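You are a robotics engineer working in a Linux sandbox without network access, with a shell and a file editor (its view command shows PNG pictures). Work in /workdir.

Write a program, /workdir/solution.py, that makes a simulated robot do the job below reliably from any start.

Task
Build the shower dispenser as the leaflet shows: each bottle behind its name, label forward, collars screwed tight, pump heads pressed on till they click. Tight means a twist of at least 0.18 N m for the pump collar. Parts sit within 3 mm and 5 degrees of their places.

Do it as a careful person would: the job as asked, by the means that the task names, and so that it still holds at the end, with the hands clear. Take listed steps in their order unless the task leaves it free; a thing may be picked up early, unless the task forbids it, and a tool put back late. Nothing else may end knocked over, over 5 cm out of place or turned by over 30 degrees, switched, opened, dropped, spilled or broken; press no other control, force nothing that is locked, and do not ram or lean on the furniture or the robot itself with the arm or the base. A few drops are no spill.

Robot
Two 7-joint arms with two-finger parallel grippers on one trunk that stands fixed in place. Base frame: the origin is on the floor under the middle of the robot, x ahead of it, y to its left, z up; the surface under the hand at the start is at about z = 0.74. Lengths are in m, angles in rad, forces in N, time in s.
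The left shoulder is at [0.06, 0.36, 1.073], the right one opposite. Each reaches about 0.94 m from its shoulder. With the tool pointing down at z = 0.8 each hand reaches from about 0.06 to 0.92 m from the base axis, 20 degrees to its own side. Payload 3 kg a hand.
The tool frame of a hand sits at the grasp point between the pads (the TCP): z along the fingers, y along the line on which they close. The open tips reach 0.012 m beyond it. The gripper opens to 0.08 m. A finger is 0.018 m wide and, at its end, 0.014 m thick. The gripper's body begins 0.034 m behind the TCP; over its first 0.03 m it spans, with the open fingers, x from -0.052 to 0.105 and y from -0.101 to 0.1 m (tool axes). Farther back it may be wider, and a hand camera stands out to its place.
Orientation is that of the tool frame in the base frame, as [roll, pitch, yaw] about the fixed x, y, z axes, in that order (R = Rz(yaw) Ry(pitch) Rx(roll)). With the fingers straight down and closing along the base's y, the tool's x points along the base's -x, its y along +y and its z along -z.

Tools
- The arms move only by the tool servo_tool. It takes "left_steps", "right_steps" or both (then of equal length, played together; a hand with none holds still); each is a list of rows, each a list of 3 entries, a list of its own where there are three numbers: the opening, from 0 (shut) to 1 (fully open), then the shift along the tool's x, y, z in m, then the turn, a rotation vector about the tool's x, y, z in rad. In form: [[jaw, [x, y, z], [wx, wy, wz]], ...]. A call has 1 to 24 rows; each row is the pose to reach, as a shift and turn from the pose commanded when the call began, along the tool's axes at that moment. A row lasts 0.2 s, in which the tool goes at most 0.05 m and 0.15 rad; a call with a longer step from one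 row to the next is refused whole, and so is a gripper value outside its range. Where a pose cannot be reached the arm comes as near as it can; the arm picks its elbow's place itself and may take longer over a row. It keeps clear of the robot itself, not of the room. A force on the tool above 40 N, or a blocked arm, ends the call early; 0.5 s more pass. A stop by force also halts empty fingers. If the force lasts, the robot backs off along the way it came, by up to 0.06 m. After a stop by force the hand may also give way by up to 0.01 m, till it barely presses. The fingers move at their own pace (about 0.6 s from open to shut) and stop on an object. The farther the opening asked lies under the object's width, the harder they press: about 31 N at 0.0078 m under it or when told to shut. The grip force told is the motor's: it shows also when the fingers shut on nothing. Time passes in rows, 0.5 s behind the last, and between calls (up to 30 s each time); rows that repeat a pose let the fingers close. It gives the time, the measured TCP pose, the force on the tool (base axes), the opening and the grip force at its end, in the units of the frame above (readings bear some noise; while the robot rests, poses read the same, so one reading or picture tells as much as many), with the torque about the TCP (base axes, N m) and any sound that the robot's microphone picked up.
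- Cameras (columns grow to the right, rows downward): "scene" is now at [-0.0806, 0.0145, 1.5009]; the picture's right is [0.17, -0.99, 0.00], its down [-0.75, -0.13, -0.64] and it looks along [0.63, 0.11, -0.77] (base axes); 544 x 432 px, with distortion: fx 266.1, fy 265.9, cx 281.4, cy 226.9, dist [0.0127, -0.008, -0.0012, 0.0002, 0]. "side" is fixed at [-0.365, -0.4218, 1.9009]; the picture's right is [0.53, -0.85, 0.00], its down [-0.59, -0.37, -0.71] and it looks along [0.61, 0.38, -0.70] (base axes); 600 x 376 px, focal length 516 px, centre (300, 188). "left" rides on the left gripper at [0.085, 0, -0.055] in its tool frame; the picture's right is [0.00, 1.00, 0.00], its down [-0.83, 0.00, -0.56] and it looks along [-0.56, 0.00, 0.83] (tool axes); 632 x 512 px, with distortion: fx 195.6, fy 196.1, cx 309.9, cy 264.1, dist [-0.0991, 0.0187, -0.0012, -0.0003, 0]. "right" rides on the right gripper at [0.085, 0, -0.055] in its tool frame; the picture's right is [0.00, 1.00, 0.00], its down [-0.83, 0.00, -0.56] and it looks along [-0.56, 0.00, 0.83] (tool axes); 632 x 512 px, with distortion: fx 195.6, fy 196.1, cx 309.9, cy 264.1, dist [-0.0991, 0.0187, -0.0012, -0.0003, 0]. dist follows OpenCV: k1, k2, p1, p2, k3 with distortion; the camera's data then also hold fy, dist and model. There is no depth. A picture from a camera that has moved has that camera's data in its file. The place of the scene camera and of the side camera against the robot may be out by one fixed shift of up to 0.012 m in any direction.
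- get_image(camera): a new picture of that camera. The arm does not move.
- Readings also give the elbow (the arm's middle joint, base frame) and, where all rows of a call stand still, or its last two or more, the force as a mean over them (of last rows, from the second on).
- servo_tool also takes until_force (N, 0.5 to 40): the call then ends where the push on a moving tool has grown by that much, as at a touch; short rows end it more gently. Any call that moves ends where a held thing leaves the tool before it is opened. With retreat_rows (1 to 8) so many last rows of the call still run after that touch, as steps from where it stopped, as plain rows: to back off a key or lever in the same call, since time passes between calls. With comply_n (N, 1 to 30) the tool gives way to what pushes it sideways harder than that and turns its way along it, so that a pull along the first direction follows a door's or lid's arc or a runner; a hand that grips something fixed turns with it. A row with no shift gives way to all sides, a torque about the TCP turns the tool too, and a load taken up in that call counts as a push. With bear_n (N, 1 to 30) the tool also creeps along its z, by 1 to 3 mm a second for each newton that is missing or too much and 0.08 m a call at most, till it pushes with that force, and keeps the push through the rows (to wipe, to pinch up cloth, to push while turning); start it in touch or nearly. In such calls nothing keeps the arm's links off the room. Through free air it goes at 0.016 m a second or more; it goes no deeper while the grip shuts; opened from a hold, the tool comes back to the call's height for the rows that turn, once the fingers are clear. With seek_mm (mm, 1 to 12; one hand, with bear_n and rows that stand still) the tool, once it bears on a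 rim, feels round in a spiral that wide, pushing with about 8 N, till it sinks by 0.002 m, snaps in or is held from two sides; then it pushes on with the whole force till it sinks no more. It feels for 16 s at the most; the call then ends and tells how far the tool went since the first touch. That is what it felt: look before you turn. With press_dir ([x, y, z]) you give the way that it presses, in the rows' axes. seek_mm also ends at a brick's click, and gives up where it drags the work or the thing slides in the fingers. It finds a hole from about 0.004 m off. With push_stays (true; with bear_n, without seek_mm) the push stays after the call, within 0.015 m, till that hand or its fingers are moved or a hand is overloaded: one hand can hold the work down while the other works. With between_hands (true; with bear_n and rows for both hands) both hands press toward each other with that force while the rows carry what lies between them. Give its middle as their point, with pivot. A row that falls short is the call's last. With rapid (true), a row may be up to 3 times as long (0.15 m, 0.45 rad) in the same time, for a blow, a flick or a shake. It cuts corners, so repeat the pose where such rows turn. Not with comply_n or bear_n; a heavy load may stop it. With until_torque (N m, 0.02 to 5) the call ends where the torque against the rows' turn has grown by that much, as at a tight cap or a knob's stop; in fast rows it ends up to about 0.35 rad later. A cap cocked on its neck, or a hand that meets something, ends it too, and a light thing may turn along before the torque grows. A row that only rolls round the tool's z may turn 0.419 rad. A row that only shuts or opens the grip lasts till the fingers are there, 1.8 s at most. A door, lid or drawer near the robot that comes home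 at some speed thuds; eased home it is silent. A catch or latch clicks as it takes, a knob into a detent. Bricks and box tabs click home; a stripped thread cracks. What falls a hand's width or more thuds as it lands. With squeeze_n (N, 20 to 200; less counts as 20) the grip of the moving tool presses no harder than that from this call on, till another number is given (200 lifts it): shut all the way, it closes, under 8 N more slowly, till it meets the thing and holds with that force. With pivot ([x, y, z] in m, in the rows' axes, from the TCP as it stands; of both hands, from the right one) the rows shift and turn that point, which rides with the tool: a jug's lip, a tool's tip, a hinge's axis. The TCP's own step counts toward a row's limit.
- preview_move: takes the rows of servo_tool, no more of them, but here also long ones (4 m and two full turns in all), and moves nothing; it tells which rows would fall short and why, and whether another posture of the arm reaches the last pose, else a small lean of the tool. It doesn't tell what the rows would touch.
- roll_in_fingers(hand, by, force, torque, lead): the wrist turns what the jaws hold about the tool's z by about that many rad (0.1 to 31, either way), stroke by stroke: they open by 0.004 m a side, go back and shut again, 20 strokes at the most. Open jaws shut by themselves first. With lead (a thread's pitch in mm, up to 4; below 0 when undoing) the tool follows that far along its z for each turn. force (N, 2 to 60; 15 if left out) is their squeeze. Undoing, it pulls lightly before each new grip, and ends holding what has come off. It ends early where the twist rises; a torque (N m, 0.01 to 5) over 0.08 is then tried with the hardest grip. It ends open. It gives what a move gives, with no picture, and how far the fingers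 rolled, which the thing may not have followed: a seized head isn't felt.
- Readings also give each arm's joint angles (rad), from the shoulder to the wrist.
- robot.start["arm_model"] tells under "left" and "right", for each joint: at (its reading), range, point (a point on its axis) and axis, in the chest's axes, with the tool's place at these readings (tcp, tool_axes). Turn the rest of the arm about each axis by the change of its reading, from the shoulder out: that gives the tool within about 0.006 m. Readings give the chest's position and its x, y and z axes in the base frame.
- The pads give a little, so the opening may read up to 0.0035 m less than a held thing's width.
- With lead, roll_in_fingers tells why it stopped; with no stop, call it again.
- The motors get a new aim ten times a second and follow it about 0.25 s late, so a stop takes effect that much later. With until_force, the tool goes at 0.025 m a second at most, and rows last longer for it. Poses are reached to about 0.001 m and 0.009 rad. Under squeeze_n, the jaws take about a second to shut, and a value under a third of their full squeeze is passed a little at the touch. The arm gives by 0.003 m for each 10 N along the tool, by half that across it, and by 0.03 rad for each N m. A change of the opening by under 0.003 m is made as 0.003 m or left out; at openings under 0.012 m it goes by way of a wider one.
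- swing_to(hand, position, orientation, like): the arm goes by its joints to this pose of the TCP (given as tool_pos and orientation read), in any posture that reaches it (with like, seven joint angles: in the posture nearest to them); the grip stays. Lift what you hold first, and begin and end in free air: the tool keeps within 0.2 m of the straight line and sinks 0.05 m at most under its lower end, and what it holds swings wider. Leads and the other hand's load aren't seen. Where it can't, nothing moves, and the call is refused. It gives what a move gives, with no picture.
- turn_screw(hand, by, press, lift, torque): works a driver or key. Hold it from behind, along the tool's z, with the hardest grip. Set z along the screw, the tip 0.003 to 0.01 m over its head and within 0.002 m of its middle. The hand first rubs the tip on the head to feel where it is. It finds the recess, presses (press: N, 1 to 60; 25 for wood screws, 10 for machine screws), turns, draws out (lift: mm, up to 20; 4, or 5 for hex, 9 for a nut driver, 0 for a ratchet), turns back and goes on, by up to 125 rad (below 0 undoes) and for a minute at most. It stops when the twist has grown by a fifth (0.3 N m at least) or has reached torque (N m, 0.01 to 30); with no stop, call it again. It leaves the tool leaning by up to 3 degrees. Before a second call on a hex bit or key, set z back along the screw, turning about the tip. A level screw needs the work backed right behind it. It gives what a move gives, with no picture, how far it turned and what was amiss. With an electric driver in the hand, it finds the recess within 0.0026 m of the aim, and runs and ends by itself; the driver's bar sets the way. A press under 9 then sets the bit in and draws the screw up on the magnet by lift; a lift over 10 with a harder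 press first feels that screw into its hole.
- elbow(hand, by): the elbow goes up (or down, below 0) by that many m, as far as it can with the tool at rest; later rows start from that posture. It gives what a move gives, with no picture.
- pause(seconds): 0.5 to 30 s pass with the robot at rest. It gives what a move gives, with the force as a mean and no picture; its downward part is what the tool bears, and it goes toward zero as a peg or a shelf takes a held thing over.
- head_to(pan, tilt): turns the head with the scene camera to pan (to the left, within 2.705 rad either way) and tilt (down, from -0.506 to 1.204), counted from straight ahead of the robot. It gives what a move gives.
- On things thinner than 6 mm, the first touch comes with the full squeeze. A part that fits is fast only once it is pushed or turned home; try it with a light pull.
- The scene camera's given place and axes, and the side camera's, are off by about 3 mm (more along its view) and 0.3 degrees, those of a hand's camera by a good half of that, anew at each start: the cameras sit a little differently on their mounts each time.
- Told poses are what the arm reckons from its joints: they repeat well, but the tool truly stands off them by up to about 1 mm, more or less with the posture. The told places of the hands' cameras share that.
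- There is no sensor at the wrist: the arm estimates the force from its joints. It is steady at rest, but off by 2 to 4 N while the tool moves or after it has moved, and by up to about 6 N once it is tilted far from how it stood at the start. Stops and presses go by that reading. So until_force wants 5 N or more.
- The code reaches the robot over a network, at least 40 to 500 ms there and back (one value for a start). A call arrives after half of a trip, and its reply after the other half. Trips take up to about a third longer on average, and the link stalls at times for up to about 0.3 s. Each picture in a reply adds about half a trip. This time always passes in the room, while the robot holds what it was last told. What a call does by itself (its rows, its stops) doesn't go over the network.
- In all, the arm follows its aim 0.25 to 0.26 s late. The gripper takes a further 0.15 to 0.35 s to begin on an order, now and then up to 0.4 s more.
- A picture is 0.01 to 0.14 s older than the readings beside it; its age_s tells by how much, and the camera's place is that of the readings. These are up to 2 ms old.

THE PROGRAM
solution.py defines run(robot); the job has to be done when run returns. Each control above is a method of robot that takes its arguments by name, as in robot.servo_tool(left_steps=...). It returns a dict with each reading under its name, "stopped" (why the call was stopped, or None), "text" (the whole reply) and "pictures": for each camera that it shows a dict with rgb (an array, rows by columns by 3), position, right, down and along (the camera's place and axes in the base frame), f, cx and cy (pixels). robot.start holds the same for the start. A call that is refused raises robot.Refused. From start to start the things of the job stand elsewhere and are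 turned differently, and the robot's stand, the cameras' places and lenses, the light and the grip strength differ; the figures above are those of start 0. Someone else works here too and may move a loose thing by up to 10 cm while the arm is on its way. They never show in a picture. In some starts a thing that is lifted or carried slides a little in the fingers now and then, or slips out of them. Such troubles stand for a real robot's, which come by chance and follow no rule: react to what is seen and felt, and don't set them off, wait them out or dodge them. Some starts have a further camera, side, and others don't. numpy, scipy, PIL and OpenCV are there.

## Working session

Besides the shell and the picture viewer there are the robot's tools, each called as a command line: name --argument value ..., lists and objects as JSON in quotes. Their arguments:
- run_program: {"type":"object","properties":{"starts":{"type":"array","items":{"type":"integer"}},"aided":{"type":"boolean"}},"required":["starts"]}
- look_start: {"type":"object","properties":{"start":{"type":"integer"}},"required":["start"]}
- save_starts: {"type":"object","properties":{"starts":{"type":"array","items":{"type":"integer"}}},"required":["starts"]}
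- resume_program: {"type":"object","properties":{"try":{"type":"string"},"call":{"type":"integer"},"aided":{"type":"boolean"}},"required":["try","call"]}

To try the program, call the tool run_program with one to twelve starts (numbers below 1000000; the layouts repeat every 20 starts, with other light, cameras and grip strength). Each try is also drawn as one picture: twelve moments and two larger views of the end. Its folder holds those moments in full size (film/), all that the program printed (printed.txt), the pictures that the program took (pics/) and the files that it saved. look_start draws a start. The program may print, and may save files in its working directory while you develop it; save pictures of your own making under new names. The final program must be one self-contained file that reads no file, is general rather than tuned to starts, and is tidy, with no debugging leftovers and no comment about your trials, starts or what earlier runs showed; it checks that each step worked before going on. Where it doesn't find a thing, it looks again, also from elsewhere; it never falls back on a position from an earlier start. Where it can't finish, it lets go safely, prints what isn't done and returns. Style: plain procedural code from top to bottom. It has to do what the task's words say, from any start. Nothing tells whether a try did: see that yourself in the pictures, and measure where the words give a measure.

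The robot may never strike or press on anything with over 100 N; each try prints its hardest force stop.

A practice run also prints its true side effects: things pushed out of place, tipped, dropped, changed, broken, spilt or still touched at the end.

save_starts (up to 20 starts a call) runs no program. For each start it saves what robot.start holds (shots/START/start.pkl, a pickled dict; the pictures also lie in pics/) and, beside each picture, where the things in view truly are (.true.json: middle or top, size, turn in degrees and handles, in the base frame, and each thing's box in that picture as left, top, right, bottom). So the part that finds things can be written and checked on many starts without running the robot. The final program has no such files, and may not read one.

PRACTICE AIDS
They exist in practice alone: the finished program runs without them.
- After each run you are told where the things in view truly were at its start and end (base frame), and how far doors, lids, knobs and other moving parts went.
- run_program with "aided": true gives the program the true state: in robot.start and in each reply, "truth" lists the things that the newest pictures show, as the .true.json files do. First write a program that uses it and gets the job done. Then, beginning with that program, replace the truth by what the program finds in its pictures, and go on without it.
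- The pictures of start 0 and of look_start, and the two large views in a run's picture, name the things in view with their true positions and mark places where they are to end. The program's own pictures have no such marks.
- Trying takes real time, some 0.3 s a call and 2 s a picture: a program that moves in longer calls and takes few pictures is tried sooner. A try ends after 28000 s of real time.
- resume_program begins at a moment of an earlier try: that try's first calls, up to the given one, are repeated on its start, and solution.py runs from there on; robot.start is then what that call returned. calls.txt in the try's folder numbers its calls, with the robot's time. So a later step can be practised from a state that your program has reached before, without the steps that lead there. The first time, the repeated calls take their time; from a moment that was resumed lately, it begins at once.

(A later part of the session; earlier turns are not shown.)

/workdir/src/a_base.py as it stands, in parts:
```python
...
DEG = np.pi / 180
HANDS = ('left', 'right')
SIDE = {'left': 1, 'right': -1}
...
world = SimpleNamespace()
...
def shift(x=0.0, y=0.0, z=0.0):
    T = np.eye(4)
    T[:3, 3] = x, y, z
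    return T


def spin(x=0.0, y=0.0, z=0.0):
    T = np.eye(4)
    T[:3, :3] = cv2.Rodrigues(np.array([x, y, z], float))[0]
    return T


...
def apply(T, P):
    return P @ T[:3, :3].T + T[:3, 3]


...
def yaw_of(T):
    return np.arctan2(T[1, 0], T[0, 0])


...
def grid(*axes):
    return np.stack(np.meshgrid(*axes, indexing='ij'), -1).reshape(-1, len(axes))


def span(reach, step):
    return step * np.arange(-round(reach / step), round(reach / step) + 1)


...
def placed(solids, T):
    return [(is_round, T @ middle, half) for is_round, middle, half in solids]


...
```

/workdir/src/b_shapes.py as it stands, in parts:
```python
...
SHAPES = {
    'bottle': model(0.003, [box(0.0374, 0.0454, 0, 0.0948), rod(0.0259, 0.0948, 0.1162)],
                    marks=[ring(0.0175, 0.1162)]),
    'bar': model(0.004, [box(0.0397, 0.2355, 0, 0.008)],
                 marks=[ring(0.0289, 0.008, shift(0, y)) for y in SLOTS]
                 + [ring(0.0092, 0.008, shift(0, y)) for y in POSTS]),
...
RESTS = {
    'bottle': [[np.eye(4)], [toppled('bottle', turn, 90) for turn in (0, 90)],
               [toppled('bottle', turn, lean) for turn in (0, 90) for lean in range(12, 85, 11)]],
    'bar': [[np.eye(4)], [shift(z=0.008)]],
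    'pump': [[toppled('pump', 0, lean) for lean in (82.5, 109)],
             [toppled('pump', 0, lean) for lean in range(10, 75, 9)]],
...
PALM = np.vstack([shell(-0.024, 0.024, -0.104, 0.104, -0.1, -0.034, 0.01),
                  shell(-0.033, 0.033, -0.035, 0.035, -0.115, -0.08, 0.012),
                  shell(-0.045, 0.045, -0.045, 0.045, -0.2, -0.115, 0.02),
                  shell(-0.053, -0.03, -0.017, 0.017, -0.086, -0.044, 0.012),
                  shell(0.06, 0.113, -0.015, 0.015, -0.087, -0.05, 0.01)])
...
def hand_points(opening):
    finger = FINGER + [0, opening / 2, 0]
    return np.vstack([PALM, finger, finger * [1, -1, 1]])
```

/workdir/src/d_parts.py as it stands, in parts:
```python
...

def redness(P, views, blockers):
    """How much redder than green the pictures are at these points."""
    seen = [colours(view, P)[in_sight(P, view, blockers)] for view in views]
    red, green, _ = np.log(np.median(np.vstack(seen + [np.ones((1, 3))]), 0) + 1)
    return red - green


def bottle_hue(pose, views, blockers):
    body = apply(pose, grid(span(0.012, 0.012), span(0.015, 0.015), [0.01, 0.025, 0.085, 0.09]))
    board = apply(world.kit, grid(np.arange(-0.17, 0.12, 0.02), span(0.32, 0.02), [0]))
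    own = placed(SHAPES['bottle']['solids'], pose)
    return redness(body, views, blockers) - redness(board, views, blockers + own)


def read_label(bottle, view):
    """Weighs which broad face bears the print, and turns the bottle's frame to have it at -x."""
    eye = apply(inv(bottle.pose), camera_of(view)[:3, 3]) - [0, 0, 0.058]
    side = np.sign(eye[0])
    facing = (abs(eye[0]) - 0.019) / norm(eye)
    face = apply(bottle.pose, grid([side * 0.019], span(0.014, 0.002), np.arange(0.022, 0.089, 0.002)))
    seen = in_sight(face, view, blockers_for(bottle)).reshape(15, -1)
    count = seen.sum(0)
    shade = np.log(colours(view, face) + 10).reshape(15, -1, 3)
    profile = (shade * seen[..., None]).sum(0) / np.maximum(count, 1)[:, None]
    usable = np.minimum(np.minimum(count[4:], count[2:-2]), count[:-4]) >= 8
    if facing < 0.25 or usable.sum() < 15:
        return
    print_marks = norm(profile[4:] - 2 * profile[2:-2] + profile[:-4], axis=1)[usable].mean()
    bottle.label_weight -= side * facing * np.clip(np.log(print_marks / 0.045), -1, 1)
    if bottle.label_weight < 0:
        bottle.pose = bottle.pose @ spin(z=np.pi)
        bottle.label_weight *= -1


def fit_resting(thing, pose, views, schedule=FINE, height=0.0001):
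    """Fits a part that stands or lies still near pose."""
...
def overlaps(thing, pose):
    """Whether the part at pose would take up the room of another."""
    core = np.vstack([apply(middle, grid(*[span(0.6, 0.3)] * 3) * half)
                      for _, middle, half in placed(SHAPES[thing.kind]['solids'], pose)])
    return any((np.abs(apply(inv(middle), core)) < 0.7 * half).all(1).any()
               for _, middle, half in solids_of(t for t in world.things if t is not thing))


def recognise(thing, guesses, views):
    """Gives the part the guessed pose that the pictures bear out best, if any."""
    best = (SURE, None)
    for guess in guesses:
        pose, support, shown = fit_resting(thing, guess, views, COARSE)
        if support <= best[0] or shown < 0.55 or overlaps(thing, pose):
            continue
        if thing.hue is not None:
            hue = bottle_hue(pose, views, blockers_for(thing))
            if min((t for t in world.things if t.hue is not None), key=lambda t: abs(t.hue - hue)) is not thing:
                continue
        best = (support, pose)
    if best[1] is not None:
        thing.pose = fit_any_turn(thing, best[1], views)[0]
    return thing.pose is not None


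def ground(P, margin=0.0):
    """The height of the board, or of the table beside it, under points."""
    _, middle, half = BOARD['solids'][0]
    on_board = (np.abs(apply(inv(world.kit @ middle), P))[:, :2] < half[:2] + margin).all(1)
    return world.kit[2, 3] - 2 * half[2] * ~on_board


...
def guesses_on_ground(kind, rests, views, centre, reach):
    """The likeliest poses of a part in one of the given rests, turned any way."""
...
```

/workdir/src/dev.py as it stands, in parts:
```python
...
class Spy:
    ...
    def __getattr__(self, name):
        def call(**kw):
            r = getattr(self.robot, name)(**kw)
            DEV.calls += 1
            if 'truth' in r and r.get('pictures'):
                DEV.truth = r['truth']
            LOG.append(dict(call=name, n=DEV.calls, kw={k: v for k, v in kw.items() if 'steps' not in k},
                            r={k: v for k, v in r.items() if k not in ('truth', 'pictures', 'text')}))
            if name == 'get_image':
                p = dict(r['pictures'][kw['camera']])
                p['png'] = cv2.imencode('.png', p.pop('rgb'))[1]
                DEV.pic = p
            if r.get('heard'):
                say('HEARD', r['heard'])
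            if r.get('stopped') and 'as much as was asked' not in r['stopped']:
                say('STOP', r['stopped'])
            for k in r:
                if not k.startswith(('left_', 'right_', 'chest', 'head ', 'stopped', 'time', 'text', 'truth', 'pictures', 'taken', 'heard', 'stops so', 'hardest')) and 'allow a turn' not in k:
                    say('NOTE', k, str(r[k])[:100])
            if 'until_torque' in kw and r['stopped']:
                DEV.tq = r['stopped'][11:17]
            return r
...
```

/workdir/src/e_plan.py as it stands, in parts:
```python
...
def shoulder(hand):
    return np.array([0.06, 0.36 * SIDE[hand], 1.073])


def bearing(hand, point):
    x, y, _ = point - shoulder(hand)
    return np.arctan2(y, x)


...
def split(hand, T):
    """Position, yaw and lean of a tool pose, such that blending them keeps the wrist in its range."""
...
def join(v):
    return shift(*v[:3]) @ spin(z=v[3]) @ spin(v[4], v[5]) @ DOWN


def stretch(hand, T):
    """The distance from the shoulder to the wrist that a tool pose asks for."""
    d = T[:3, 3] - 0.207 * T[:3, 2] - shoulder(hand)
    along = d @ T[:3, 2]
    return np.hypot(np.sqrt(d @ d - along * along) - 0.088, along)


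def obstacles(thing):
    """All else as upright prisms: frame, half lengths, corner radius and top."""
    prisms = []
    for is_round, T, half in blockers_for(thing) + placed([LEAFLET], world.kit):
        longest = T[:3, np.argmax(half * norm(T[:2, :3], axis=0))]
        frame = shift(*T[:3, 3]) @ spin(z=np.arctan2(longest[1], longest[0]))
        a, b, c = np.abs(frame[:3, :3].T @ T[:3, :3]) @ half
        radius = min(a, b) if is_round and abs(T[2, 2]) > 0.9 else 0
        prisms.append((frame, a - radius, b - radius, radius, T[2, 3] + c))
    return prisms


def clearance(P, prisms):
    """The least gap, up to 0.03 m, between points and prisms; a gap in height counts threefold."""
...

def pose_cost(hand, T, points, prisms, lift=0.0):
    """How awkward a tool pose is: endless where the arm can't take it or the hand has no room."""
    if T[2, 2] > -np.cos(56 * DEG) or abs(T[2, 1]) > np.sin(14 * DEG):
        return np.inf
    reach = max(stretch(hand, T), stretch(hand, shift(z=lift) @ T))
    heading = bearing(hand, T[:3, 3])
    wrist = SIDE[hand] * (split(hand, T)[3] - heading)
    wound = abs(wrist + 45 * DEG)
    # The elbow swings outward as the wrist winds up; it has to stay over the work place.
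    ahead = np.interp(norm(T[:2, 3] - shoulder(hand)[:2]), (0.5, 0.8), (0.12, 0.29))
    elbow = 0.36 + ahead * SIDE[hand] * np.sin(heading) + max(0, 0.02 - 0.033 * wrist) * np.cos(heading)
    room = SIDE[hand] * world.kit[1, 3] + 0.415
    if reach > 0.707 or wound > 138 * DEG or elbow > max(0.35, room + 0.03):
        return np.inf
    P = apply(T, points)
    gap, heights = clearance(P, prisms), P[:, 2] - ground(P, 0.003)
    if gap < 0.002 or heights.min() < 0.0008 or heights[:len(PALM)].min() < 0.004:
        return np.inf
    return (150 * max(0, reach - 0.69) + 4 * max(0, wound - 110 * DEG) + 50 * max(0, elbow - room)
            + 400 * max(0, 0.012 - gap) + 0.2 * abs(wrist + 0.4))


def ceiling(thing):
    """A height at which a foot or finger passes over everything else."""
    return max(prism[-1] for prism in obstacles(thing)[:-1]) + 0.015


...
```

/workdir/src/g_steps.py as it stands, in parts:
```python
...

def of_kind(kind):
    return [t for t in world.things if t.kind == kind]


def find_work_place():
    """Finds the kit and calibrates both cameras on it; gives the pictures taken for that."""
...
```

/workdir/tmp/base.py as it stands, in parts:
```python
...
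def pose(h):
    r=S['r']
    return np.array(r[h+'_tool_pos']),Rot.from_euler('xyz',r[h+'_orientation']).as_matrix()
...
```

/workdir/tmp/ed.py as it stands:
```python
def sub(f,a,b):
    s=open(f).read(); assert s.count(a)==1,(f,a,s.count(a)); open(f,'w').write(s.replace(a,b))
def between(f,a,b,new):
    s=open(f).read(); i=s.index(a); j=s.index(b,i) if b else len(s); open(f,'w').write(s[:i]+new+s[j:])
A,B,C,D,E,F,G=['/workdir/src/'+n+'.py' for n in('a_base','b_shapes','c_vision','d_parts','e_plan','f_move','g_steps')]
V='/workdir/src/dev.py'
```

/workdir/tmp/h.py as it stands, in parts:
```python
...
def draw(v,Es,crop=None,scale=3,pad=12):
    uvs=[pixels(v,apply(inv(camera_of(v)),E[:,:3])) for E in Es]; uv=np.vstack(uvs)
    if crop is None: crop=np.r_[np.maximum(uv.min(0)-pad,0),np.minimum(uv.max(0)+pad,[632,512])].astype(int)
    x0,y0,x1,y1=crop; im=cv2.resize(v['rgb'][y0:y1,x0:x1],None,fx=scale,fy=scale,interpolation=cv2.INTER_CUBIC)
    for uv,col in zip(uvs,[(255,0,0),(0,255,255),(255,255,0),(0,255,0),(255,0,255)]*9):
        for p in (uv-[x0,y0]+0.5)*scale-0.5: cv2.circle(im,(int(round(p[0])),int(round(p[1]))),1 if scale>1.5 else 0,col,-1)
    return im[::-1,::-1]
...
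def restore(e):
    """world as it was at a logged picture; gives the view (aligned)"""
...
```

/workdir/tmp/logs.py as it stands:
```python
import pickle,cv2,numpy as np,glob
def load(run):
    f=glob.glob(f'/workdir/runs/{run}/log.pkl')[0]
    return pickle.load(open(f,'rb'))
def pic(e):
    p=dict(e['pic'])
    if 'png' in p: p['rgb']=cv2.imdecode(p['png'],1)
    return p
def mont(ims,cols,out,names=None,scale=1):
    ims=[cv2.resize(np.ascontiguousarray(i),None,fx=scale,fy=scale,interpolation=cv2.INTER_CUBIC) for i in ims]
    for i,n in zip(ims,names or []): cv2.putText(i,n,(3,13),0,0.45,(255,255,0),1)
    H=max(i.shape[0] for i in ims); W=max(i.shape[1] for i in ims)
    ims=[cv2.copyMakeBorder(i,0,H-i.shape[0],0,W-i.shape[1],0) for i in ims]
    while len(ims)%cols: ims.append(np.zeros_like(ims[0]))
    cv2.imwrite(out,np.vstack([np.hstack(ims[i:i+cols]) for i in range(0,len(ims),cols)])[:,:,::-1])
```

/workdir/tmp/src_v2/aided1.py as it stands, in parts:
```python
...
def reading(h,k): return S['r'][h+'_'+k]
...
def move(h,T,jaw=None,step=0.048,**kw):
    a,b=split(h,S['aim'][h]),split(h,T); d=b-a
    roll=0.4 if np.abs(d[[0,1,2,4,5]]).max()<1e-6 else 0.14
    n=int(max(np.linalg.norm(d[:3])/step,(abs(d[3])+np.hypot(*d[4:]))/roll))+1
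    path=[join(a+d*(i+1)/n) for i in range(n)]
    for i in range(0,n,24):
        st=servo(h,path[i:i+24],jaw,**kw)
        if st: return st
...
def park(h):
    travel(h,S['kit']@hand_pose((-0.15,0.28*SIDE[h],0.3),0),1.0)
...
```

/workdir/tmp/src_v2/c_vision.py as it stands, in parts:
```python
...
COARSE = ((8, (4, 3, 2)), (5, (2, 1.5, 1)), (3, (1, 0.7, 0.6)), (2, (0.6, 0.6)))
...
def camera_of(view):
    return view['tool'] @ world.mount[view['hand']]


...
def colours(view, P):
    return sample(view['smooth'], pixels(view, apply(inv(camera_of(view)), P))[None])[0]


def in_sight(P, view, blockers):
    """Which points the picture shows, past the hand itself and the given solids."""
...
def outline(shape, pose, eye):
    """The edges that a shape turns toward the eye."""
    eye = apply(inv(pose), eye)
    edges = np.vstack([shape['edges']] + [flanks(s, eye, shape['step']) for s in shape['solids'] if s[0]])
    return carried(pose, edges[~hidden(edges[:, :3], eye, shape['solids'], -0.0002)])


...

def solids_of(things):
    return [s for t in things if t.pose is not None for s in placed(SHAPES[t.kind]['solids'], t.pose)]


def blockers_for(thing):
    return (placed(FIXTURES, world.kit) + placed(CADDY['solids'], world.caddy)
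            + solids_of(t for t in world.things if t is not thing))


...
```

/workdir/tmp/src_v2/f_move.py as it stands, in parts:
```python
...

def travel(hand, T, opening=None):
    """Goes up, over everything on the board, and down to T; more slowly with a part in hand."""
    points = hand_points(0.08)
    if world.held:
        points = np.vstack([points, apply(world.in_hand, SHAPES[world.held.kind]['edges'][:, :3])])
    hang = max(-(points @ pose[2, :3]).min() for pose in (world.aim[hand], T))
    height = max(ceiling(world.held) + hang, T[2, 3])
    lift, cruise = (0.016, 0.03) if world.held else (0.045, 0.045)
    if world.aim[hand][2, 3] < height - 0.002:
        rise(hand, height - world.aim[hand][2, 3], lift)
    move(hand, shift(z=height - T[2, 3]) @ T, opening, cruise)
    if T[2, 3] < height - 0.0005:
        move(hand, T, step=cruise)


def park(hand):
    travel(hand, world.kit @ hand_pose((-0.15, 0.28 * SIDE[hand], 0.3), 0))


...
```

resume_program --try "020_start53" --call 113 --aided true

```text
start 53: the program ran to its end; ended at 227 s after 9 calls; force stops 0; side effects: none; picture: runs/021_start53/film.png
truly, at the start (base frame, m): locking bar middle [0.57, 0.05, 0.764], turned -90.0 degrees; square shampoo bottle middle [0.67, 0.3, 0.81], turned -90.0 degrees; dispenser pump middle [0.77, -0.13, 0.808], turned -90.0 degrees; square conditioner bottle middle [0.77, 0.23, 0.81], turned -90.0 degrees; dispenser pump middle [0.77, -0.19, 0.808], turned -90.0 degrees; square shower gel bottle middle [0.758, 0.331, 0.81], turned 162.0 degrees; dispenser pump middle [0.77, -0.25, 0.808], turned -90.0 degrees; pump collar middle [0.68, -0.125, 0.759], turned -90.0 degrees; pump head middle [0.615, -0.102, 0.761], turned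 139.0 degrees; pump collar middle [0.68, -0.191, 0.759], turned -90.0 degrees; pump head middle [0.586, -0.191, 0.761], turned -90.0 degrees; pump collar middle [0.693, -0.272, 0.759], turned -60.0 degrees; pump head middle [0.586, -0.257, 0.761], turned -90.0 degrees; letter flap of flat 8 middle [0.542, -0.546, 1.04], turned to -0.0 degrees (shut 0.0, open 80.0); letter box door of flat 8 middle [0.542, -0.546, 1.007], turned to 0.0 degrees (shut 0.0, open 88.0); letter box door of flat 6 middle [0.542, -0.546, 1.132], turned to 0.0 degrees (shut 0.0, open 88.0)
truly, at the end (base frame, m): locking bar middle [0.57, 0.05, 0.764], turned -90.0 degrees; square shampoo bottle middle [0.65, 0.35, 0.81], turned -130.0 degrees; dispenser pump middle [0.77, -0.13, 0.808], turned -90.0 degrees; square conditioner bottle middle [0.71, 0.05, 0.817], turned -89.0 degrees; dispenser pump middle [0.77, -0.19, 0.808], turned -90.0 degrees; square shower gel bottle middle [0.71, -0.018, 0.817], turned -89.0 degrees; dispenser pump middle [0.77, -0.25, 0.808], turned -90.0 degrees; pump collar middle [0.68, -0.125, 0.759], turned -90.0 degrees; pump head middle [0.615, -0.102, 0.761], turned 139.0 degrees; pump collar middle [0.68, -0.191, 0.759], turned -90.0 degrees; pump head middle [0.586, -0.191, 0.761], turned -90.0 degrees; pump collar middle [0.693, -0.272, 0.759], turned -60.0 degrees; pump head middle [0.586, -0.257, 0.761], turned -90.0 degrees; letter flap of flat 8 middle [0.542, -0.546, 1.04], turned to -0.0 degrees (shut 0.0, open 80.0); letter box door of flat 8 middle [0.542, -0.546, 1.007], turned to 0.0 degrees (shut 0.0, open 88.0); letter box door of flat 6 middle [0.542, -0.546, 1.132], turned to 0.0 degrees (shut 0.0, open 88.0)
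truly, parts that move: letter flap of flat 8 turns from 0 (shut) to 80 (open) degrees: -0 at the start, -0 to -0 on the way, -0 at the end; letter box door of flat 8 turns from 0 (shut) to 88 (open) degrees: 0 at the start, 0 to 0 on the way, 0 at the end; letter box door of flat 6 turns from 0 (shut) to 88 (open) degrees: 0 at the start, 0 to 0 on the way, 0 at the end; letter box door of flat 7 turns from 0 (shut) to 88 (open) degrees: 0 at the start, 0 to 0 on the way, 0 at the end
```

```bash
cd /workdir && cut -c1-420 runs/021_start53/log.txt; cat > tmp/v1.py <<'E'
from h import *
for run in ('019_start41','019_start45','020_start50','020_start51'):
  L=load(run)
  for h in HANDS:
    R=[]
    for e in L:
        if 'call' in e and e['call']=='servo_tool':
            r=e['r']; T=shift(*r[h+'_tool_pos']); T[:3,:3]=Rotation.from_euler('xyz',r[h+'_orientation']).as_matrix()
            w=T[:3,3]-0.207*T[:3,2]-shoulder(h); n=np.array([-w[1],w[0],0])/np.hypot(*w[:2])
            R.append([SIDE[h]*(r[h+'_elbow']-shoulder(h))@n, SIDE[h]*(r[h+'_elbow'][1]-L[-1 if 'kit' in L[-1] else [i for i,x in enumerate(L) if 'kit' in x][-1]]['kit'][1,3])])
    R=np.array(R); print(run,h,'aside',np.percentile(R[:,0],[0,10,50,90,100]),'rel',np.percentile(R[:,1],[50,90,100]))
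E
cd tmp; python3 v1.py
```

```text
 215 #114  start [0.6516, 0.3471, 0.913] [0.371, 0.395, 1.168] [-0.32, 1.11, 0.91, 1.13, -1.01, 2.2, -0.2]
 215 #115  NOTE left hand out of reach, approached as far as the arm can row 1
 217 #115  up [0.6516, 0.347, 0.9131] [0.36, 0.344, 1.202] [-0.04, 0.92, 0.36, 1.17, -0.65, 2.01, -0.36]
 217 #115  time: 216.6
left_tool_pos: [0.6516, 0.347, 0.9131]
left_orientation: [-3.14, -0.956, 2.447]
left_contact_force: [0.3, 0.3, -1.5]
left_wrist_torque: [0.08, 0.26, 0.11]
left_opening: 0.0362
left_grip_force: 0.0
left_joint angles: [-0.044, 0.923, 0.363, 1.168, -0.648, 2.009, -0.358]
left_elbow: [0.3601, 0.3439, 1.202]
left hand out of reach, approached as far as the arm can: row 1
right_tool_pos: [0.
 218 #116  moved [0.6516, 0.3476, 0.9128] [0.309, 0.379, 1.284] [-0.23, 0.64, 0.48, 1.64, -0.68, 1.51, -0.47]
 218 #117  NOTE left hand out of reach, approached as far as the arm can row 1
 220 #117  up [0.6515, 0.3474, 0.9132] [0.305, 0.359, 1.289] [-0.1, 0.6, 0.32, 1.64, -0.6, 1.47, -0.52]
 222 #118  moved [0.6519, 0.3482, 0.9133] [0.262, 0.385, 1.328] [-0.28, 0.43, 0.41, 1.92, -0.54, 1.03, -0.79]
 222 #119  NOTE left hand out of reach, approached as far as the arm can row 1
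 223 #119  up [0.6519, 0.3479, 0.9131] [0.262, 0.385, 1.328] [-0.28, 0.43, 0.41, 1.92, -0.54, 1.03, -0.79]
 224 #120  moved [0.6513, 0.3473, 0.9135] [0.242, 0.412, 1.34] [-0.51, 0.38, 0.55, 2.06, -0.28, 0.77, -1.27]
 224 #121  NOTE left hand out of reach, approached as far as the arm can row 1
 226 #121  up [0.6515, 0.347, 0.9132] [0.241, 0.362, 1.345] [-0.04, 0.33, 0.06, 2.06, -0.03, 0.74, -1.44]
 226 #122  NOTE left hand out of reach, approached as far as the arm can row 1
 227 #122  up again [0.6514, 0.3472, 0.913] [0.241, 0.362, 1.345] [-0.04, 0.33, 0.06, 2.06, -0.03, 0.74, -1.44]
 227 #122  END cpu 0
019_start41 left aside [-0.01 -0.01 -0.    0.02  0.06] rel [0.2  0.21 0.24]
019_start41 right aside [-0.03 -0.03  0.03  0.08  0.09] rel [0.41 0.5  0.5 ]
019_start45 left aside [-0.02  0.01  0.01  0.02  0.03] rel [0.33 0.33 0.33]
019_start45 right aside [-0.06 -0.06  0.06  0.11  0.12] rel [0.35 0.38 0.41]
020_start50 left aside [-0.01 -0.01  0.01  0.02  0.03] rel [0.21 0.25 0.26]
020_start50 right aside [-0.01 -0.01 -0.01 -0.01  0.04] rel [0.48 0.48 0.48]
020_start51 left aside [-0.16  0.    0.03  0.21  0.23] rel [0.26 0.42 0.49]
020_start51 right aside [-0.02 -0.02 -0.02 -0.02  0.04] rel [0.43 0.43 0.45]
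```

```bash
cd /workdir && cat > tmp/v1.py <<'E'
from h import *
L=load('020_start52')
P=[e for e in L if 'pic' in e and 80<e['n']<=87]
vs=[restore(e) for e in P]
t=[t for t in world.things if t.pose is None][0]
print(t.hue,[b.hue for b in of_kind('bottle')],(inv(world.kit)@shift(*t.last_seen))[:3,3])
g=guesses_on_ground('bottle',RESTS['bottle'][0],vs,t.last_seen,0.17)
for x in g:
    p,s,sh=fit_resting(t,x,vs,COARSE); R=inv(world.kit)@p; print(R[:3,3]*1000,round(yaw_of(R)/DEG),round(s,2),round(sh,2),overlaps(t,p),bottle_hue(p,vs,blockers_for(t)))
T=world.kit@shift(.0125,.2783)@spin(z=8*DEG)
print(fit_resting(t,T,vs)[1:])
mont([draw(v,[outline(SHAPES['bottle'],T,camera_of(v)[:3,3])],(0,0,632,512),1) for v in vs],2,'/workdir/tmp/m.png')
E
cd tmp; python3 v1.py
```

```text
0.46204923023658484 [np.float64(0.46204923023658484), np.float64(-0.30874142647521996), np.float64(0.09861172633314474)] [-0.04  0.25  0.2 ]
[ 12.6  277.45  -0.  ] 7 0.65 1.82 False 0.188009342554337
[ 36.65 330.34  -0.  ] 100 0.2 2.06 False 0.011044378282294431
[  7.49 328.15   0.01] 20 0.18 1.99 False 0.0035972194744653407
[-31.27 272.88  -0.  ] 104 0.15 1.99 False 0.01731692503527782
[  1.13 277.12   0.03] 3 0.24 1.83 False 0.1917672116726541
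[ 21.1 331.7   0. ] 102 0.16 2.15 False 0.0030477654582083957
[ 30.89 280.13   0.02] 164 0.21 1.99 False 0.19018469184299303
[29.51 96.96 -0.01] 49 0.09 1.59 False 0.0017521747115134545
(np.float64(0.6584724942433674), 1.8174273858921162)
```

View /workdir/tmp/m.png

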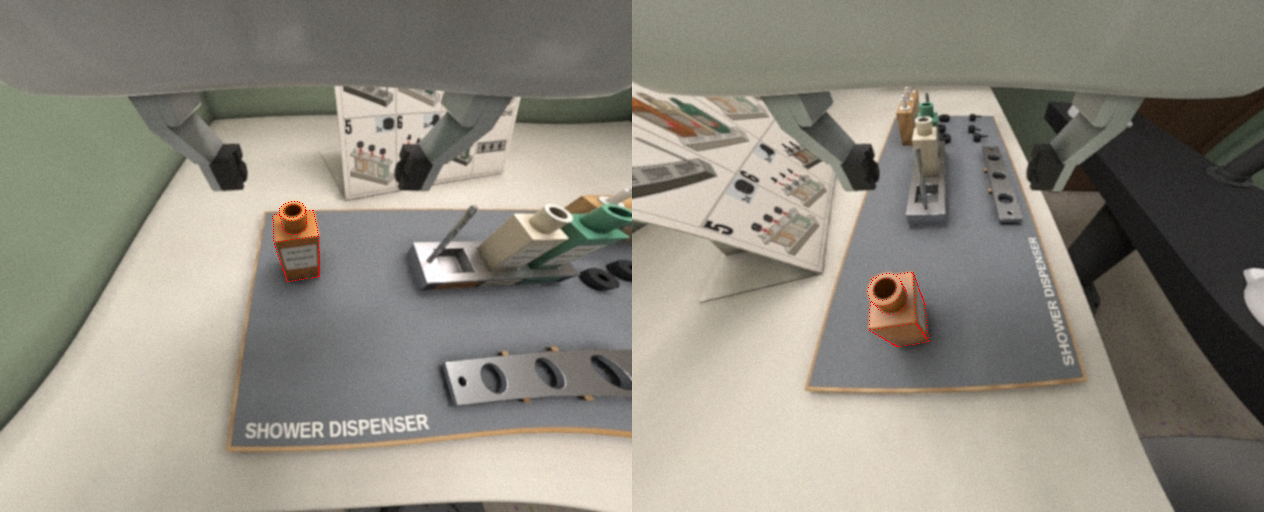

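```bash
cd /workdir/tmp && cat > e1.py <<'E'
from ed import *
between(D, "def redness(", "def read_label(", '''def redness(P, views, blockers):
    """How much redder than green the pictures are at these points."""
    seen = np.log(np.vstack([colours(view, P)[in_sight(P, view, blockers)] for view in views] + [np.ones((1, 3))]) + 1)
    return np.median(seen[:, 0] - seen[:, 1])


def bottle_hue(pose, views, blockers):
    """The redness of a bottle beside its label, against that of the grey board."""
    bare = np.vstack([grid(span(0.012, 0.012), [-0.0235, 0.0235], np.arange(0.015, 0.09, 0.015)),
                      grid([-0.0195, 0.0195], span(0.016, 0.008), [0.008, 0.088]),
                      grid([-0.014, 0.014], [-0.018, 0.018], [0.0956])])
    board = apply(world.kit, grid(np.arange(-0.17, 0.12, 0.02), span(0.32, 0.02), [0]))
    blockers = blockers + placed(SHAPES['bottle']['solids'], pose)
    return redness(apply(pose, bare), views, blockers) - redness(board, views, blockers)


''')
sub(D, '''            if min((t for t in world.things if t.hue is not None), key=lambda t: abs(t.hue - hue)) is not thing:
''', '''            if any(t.pose is None and abs(t.hue - hue) < abs(thing.hue - hue) for t in of_kind('bottle')):
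''')
sub(G, '''def of_kind(kind):
    return [t for t in world.things if t.kind == kind]


''', '')
sub(C, "def solids_of(things):", '''def of_kind(kind):
    return [t for t in world.things if t.kind == kind]


def solids_of(things):''')
between(E, "def stretch(hand, T):", "def obstacles(thing):", '''def wrist_of(T):
    return T[:3, 3] - 0.207 * T[:3, 2]


def stretch(hand, T):
    """The distance from the shoulder to the wrist's middle joint that a tool pose asks for."""
    d = wrist_of(T) - shoulder(hand)
    along = d @ T[:3, 2]
    return np.hypot(np.sqrt(d @ d - along * along) - 0.088, along)


def within_reach(hand, T):
    """The pose, drawn level toward the shoulder if it lies beyond the arm's reach."""
    while stretch(hand, T) > 0.709:
        T = shift(*apply(spin(z=bearing(hand, T[:3, 3])), np.array([-0.003, 0, 0]))) @ T
    return T


def arm_cost(hand, T, lift):
    """How awkward a tool pose, and the same pose lifted, is for the arm with its elbow up."""
    reach = max(stretch(hand, T), stretch(hand, shift(z=lift) @ T))
    heading = bearing(hand, wrist_of(T))
    out, _, up = apply(spin(z=-heading), wrist_of(T) - shoulder(hand))
    forward, sideways, down = apply(spin(z=-heading), T[:3, 2])
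    # A hand in line with the forearm can lean sideways only if the elbow swings far out.
    bend = (np.arctan2(out - 0.088, -up) - np.arctan2(forward, -down)
            - np.interp(stretch(hand, T), (0.3, 0.5, 0.7), (1.16, 0.92, 0.45)))
    roll = SIDE[hand] * (split(hand, T)[3] - heading)
    wound = abs(roll + 45 * DEG) + 0.7 * abs(sideways)
    # The elbow also swings outward as the wrist winds up; the arm has to stay over the work place.
    ahead = np.interp(out, (0.5, 0.8), (0.12, 0.29))
    elbow = 0.36 + ahead * SIDE[hand] * np.sin(heading) + max(0, 0.02 - 0.033 * roll) * np.cos(heading)
    room = SIDE[hand] * world.kit[1, 3] + 0.415
    if (reach > 0.707 or wound > 138 * DEG or bend < -0.2 or abs(sideways) > 0.1 + max(0, bend)
            or elbow > max(0.35, room + 0.03) or SIDE[hand] * wrist_of(T)[1] > room + 0.05):
        return np.inf
    return (150 * max(0, reach - 0.69) + 4 * max(0, wound - 110 * DEG) + 50 * max(0, elbow - room)
            + 0.2 * abs(roll + 0.4) + abs(sideways))


''')
between(E, "def pose_cost(", "def ceiling(", '''def pose_cost(hand, T, points, prisms, lift=0.0):
    """How awkward a tool pose is: endless where the arm can't take it or the hand has no room."""
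    upright = T[2, 2] < -np.cos(56 * DEG) and abs(T[2, 1]) < np.sin(14 * DEG)
    cost = arm_cost(hand, T, lift) if upright else np.inf
    if np.isinf(cost):
        return cost
    P = apply(T, points)
    gap, heights = clearance(P, prisms), P[:, 2] - ground(P, 0.003)
    if gap < 0.002 or heights.min() < 0.0008 or heights[:len(PALM)].min() < 0.004:
        return np.inf
    return cost + 400 * max(0, 0.012 - gap)


''')
between(F, "def travel(hand, T, opening=None):", "def park(hand):", '''def keep_elbow_up(hand):
    """Brings back an elbow that has swung to the side, where it could meet the walls."""
    heading = bearing(hand, wrist_of(world.aim[hand]))
    if abs(apply(spin(z=-heading), reading(hand, 'elbow') - shoulder(hand))[1]) > 0.06:
        world.reply = world.robot.elbow(hand=hand, by=0.2)


def travel(hand, T, opening=None):
    """Goes up, over everything on the board, and down to T; more slowly with a part in hand,
    and in short legs where the hand changes its lean."""
    points = hand_points(0.08)
    if world.held:
        points = np.vstack([points, apply(world.in_hand, SHAPES[world.held.kind]['edges'][:, :3])])
    hang = max(-(points @ pose[2, :3]).min() for pose in (world.aim[hand], T))
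    height = max(ceiling(world.held) + hang, T[2, 3])
    lift, cruise = (0.016, 0.03) if world.held else (0.045, 0.045)
    if world.aim[hand][2, 3] < height - 0.002:
        move(hand, within_reach(hand, shift(z=height - world.aim[hand][2, 3]) @ world.aim[hand]), step=lift)
    start, end = split(hand, world.aim[hand]), split(hand, shift(z=height - T[2, 3]) @ T)
    for waypoint in np.linspace(start, end, 2 + int(norm((end - start)[4:]) / (20 * DEG)))[1:]:
        move(hand, within_reach(hand, join(waypoint)), opening, cruise)
        keep_elbow_up(hand)
    if norm((world.aim[hand] - T)[:3, 3]) > 0.0005:
        move(hand, within_reach(hand, T), step=cruise)


''')
sub(V, "            for k in r:\n", "            for k in r if name != 'elbow' else ():\n")
E
python3 e1.py; cat > v1.py <<'E'
from h import *
for run in sorted(glob.glob('/workdir/runs/0[12][089]_*')):
    run=run.split('/')[-1]
    if run<'018': continue
    L=load(run); P=[e for e in L if 'pic' in e]; ref=P[8]
    vs=[]
    for e in P[2:8]:
        v=restore(dict(e,kit=ref['kit'],caddy=ref['kit'],mount=ref['mount'],things=ref['things'],held=ref['held'])); vs.append(v)
    print(run,*[('%.2f>%.2f'%(b.hue,bottle_hue(b.pose,vs,blockers_for(b))),np.array([bottle_hue(b.pose,[v],blockers_for(b)) for v in vs[3:]])) for b in sorted(of_kind('bottle'),key=lambda b:b.hue)])
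E
(python3 v1.py > o1.txt 2>&1 & python3 t12.py > o2.txt 2>&1; wait); cat o1.txt o2.txt
```

```text
018_start41 ('-0.36>-0.28', array([-0.38, -0.26, -0.12])) ('0.10>0.07', array([0.09, 0.07, 0.05])) ('0.45>0.39', array([0.49, 0.36, 0.39]))
018_start42 ('-0.42>-0.40', array([-0.4 , -0.48, -0.4 ])) ('0.06>0.07', array([0.08, 0.04, 0.06])) ('0.48>0.36', array([0.5 , 0.27, 0.32]))
018_start43 ('-0.32>-0.30', array([-0.35, -0.26, -0.14])) ('0.08>0.08', array([0.09, 0.05, 0.04])) ('0.43>0.45', array([0.47, 0.34, 0.35]))
018_start45 ('-0.41>-0.31', array([-0.32, -0.31, -0.32])) ('0.11>0.06', array([0.09, 0.06, 0.05])) ('0.43>0.38', array([0.47, 0.34, 0.41]))
019_start41 ('-0.30>-0.28', array([-0.39, -0.26, -0.16])) ('0.12>0.07', array([0.09, 0.06, 0.05])) ('0.43>0.39', array([0.49, 0.35, 0.4 ]))
019_start43 ('-0.31>-0.30', array([-0.36, -0.27, -0.16])) ('0.08>0.08', array([0.09, 0.05, 0.04])) ('0.41>0.45', array([0.47, 0.34, 0.34]))
019_start45 ('-0.41>-0.31', array([-0.32, -0.32, -0.3 ])) ('0.12>0.06', array([0.09, 0.06, 0.05])) ('0.43>0.37', array([0.48, 0.34, 0.4 ]))
019_start46 ('-0.42>-0.25', array([-0.16, -0.28, -0.22])) ('0.10>0.08', array([0.07, 0.05, 0.04])) ('0.48>0.39', array([0.31, 0.34, 0.42]))
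019_start47 ('-0.37>-0.34', array([-0.37, -0.33, -0.26])) ('0.11>0.08', array([0.09, 0.08, 0.07])) ('0.47>0.38', array([0.5 , 0.27, 0.38]))
019_start48 ('-0.37>-0.33', array([-0.33, -0.42, -0.31])) ('0.10>0.09', array([0.09, 0.07, 0.06])) ('0.47>0.40', array([0.49, 0.35, 0.38]))
020_start42 ('-0.42>-0.39', array([-0.4 , -0.5 , -0.39])) ('0.06>0.07', array([0.09, 0.04, 0.06])) ('0.48>0.38', array([0.51, 0.28, 0.33]))
020_start49 ('-0.32>-0.36', array([-0.4 , -0.37, -0.15])) ('0.11>0.08', array([0.09, 0.07, 0.06])) ('0.45>0.38', array([0.5 , 0.24, 0.39]))
020_start50 ('-0.35>-0.30', array([-0.35, -0.24, -0.19])) ('0.09>0.08', array([0.08, 0.09, 0.06])) ('0.46>0.41', array([0.48, 0.35, 0.37]))
020_start51 ('-0.29>-0.29', array([-0.14, -0.32, -0.23])) ('0.10>0.09', array([0.1 , 0.08, 0.04])) ('0.43>0.45', array([0.48, 0.29, 0.4 ]))
020_start52 ('-0.31>-0.28', array([-0.36, -0.24, -0.15])) ('0.10>0.08', array([0.09, 0.07, 0.05])) ('0.46>0.42', array([0.49, 0.36, 0.39]))
020_start53 ('-0.41>-0.31', array([-0.33, -0.35, -0.29])) ('0.09>0.09', array([0.1 , 0.08, 0.07])) ('0.47>0.41', array([0.49, 0.37, 0.4 ]))
0 [0.56 0.1 ] l1 l0 l0 r2 | r0 r0 r1 | r3t5/r125 r3/r200 r2/r125 | r2/r r5/r r4/r 7s
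1 [0.61 0.15] l0 l0 l0 r2 | r2t10 r1 r2 | r4t5/l120 r4t5/r200 r4/r120 | r3t10/l r3/r r4/r 14s
2 [0.76 0.05] l2t10 l1t5 l0 l3 | r3t25 r2t15 r2t10 | r4t20/l120 r6t10/l200 r2t10/r120 | r4t25/l r3t15/l r2t5/r 21s
3 [0.71 0.  ] l1t5 l0 l0 l3 | r1t5 r0 r0 | r2/r125 r3t5/r200 r2t10/r120 | r2/l r1/r r1/r 8s
4 [0.76 0.  ] l2t15 l1t5 l1 l3t5 | r2t15 r1t10 r1t5 | r3t15/l125 r3t5/r200 r2t10/r125 | r3t15/l r2t5/r r1/r 11s
5 [0.61 0.05] l1 l1 l0 r2 | r0 r0 r0 | r3t5/r120 r3t10/r200 r5t10/r125 | r1/r r1/r r1/r 17s
6 [0.61 0.05] l2 l0 l1 r2 | r0 r0 r0 | r3t10/r120 r3t5/r200 r2t10/r125 | r1/r r1/r r3/r 8s
7 [0.66 0.  ] l1 l0 l0 l3 | r0 r0 r0 | r1/r120 r3t5/r200 r2t10/r120 | r1/r r1/r r2/r 8s
8 [0.66 0.  ] l2 l0 l0 l3 | r0 r0 r0 | r1/r120 r3t5/r200 r2t10/r120 | r1/r r1/r r2/r 8s
9 [ 0.56 -0.05] l2 l0 l0 l2 | r0 r0 r0 | r2t10/r125 r3/r200 r1/r120 | r1/r r2/r r2/r 7s
10 [0.66 0.15] l0 l1 l0 l3 | r3t20 r2t10 r2 | r6t15/l125 r3t5/l200 r5t5/r125 | r6t25/l r2t5/l r4/r 18s
11 [0.66 0.1 ] l1 l0 l0 r2 | r1t10 r0 r1 | r4t10/l125 r3/r200 r1/r125 | r3t10/l r1/r r2/r 8s
12 [0.61 0.05] l0 l0 l0 r2 | r0 r0 r0 | r1/r120 r5t5/r200 r2t10/r125 | r1/r r2/r r1/r 13s
13 [0.71 0.05] l1 l0 l0 r3 | r2t10 r1t5 r0 | r2t10/l120 r3t5/r200 r2t10/r125 | r3t10/l r1/r r2/r 9s
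14 [0.61 0.05] l0 l0 l2 r2 | r0 r0 r0 | r1/r120 r6t5/r200 r1/r125 | r1/r r2/r r2/r 18s
15 [0.66 0.05] l0 l0 l0 r2 | r0 r0 r0 | r1/r125 r2/r200 r4t20/r120 | r1/r r1/r r1/r 12s
16 [0.71 0.1 ] l1 l0 l0 l3 | r3t20 r1t10 r1 | r5t20/l125 r3t5/l200 r10t25a/r120 | r7t20/l r2t10/l r2/r 24s
17 [0.61 0.  ] l0 l0 l0 l2 | r0 r0 r0 | r1/r125 r3/r200 r1/r125 | r1/r r2/r r1/r 14s
18 [ 0.61 -0.05] l2 l0 l0 l2 | r0 r0 r0 | r1/r120 r3t5/r200 r2t10/r120 | r1/r r1/r r2/r 7s
19 [0.61 0.15] l1 l0 l0 r2 | r2t10 r1 r2 | r6t5/l120 r8t5a/r200 r4t10/r120 | r3t10/l r3/r r4/r 24s
```

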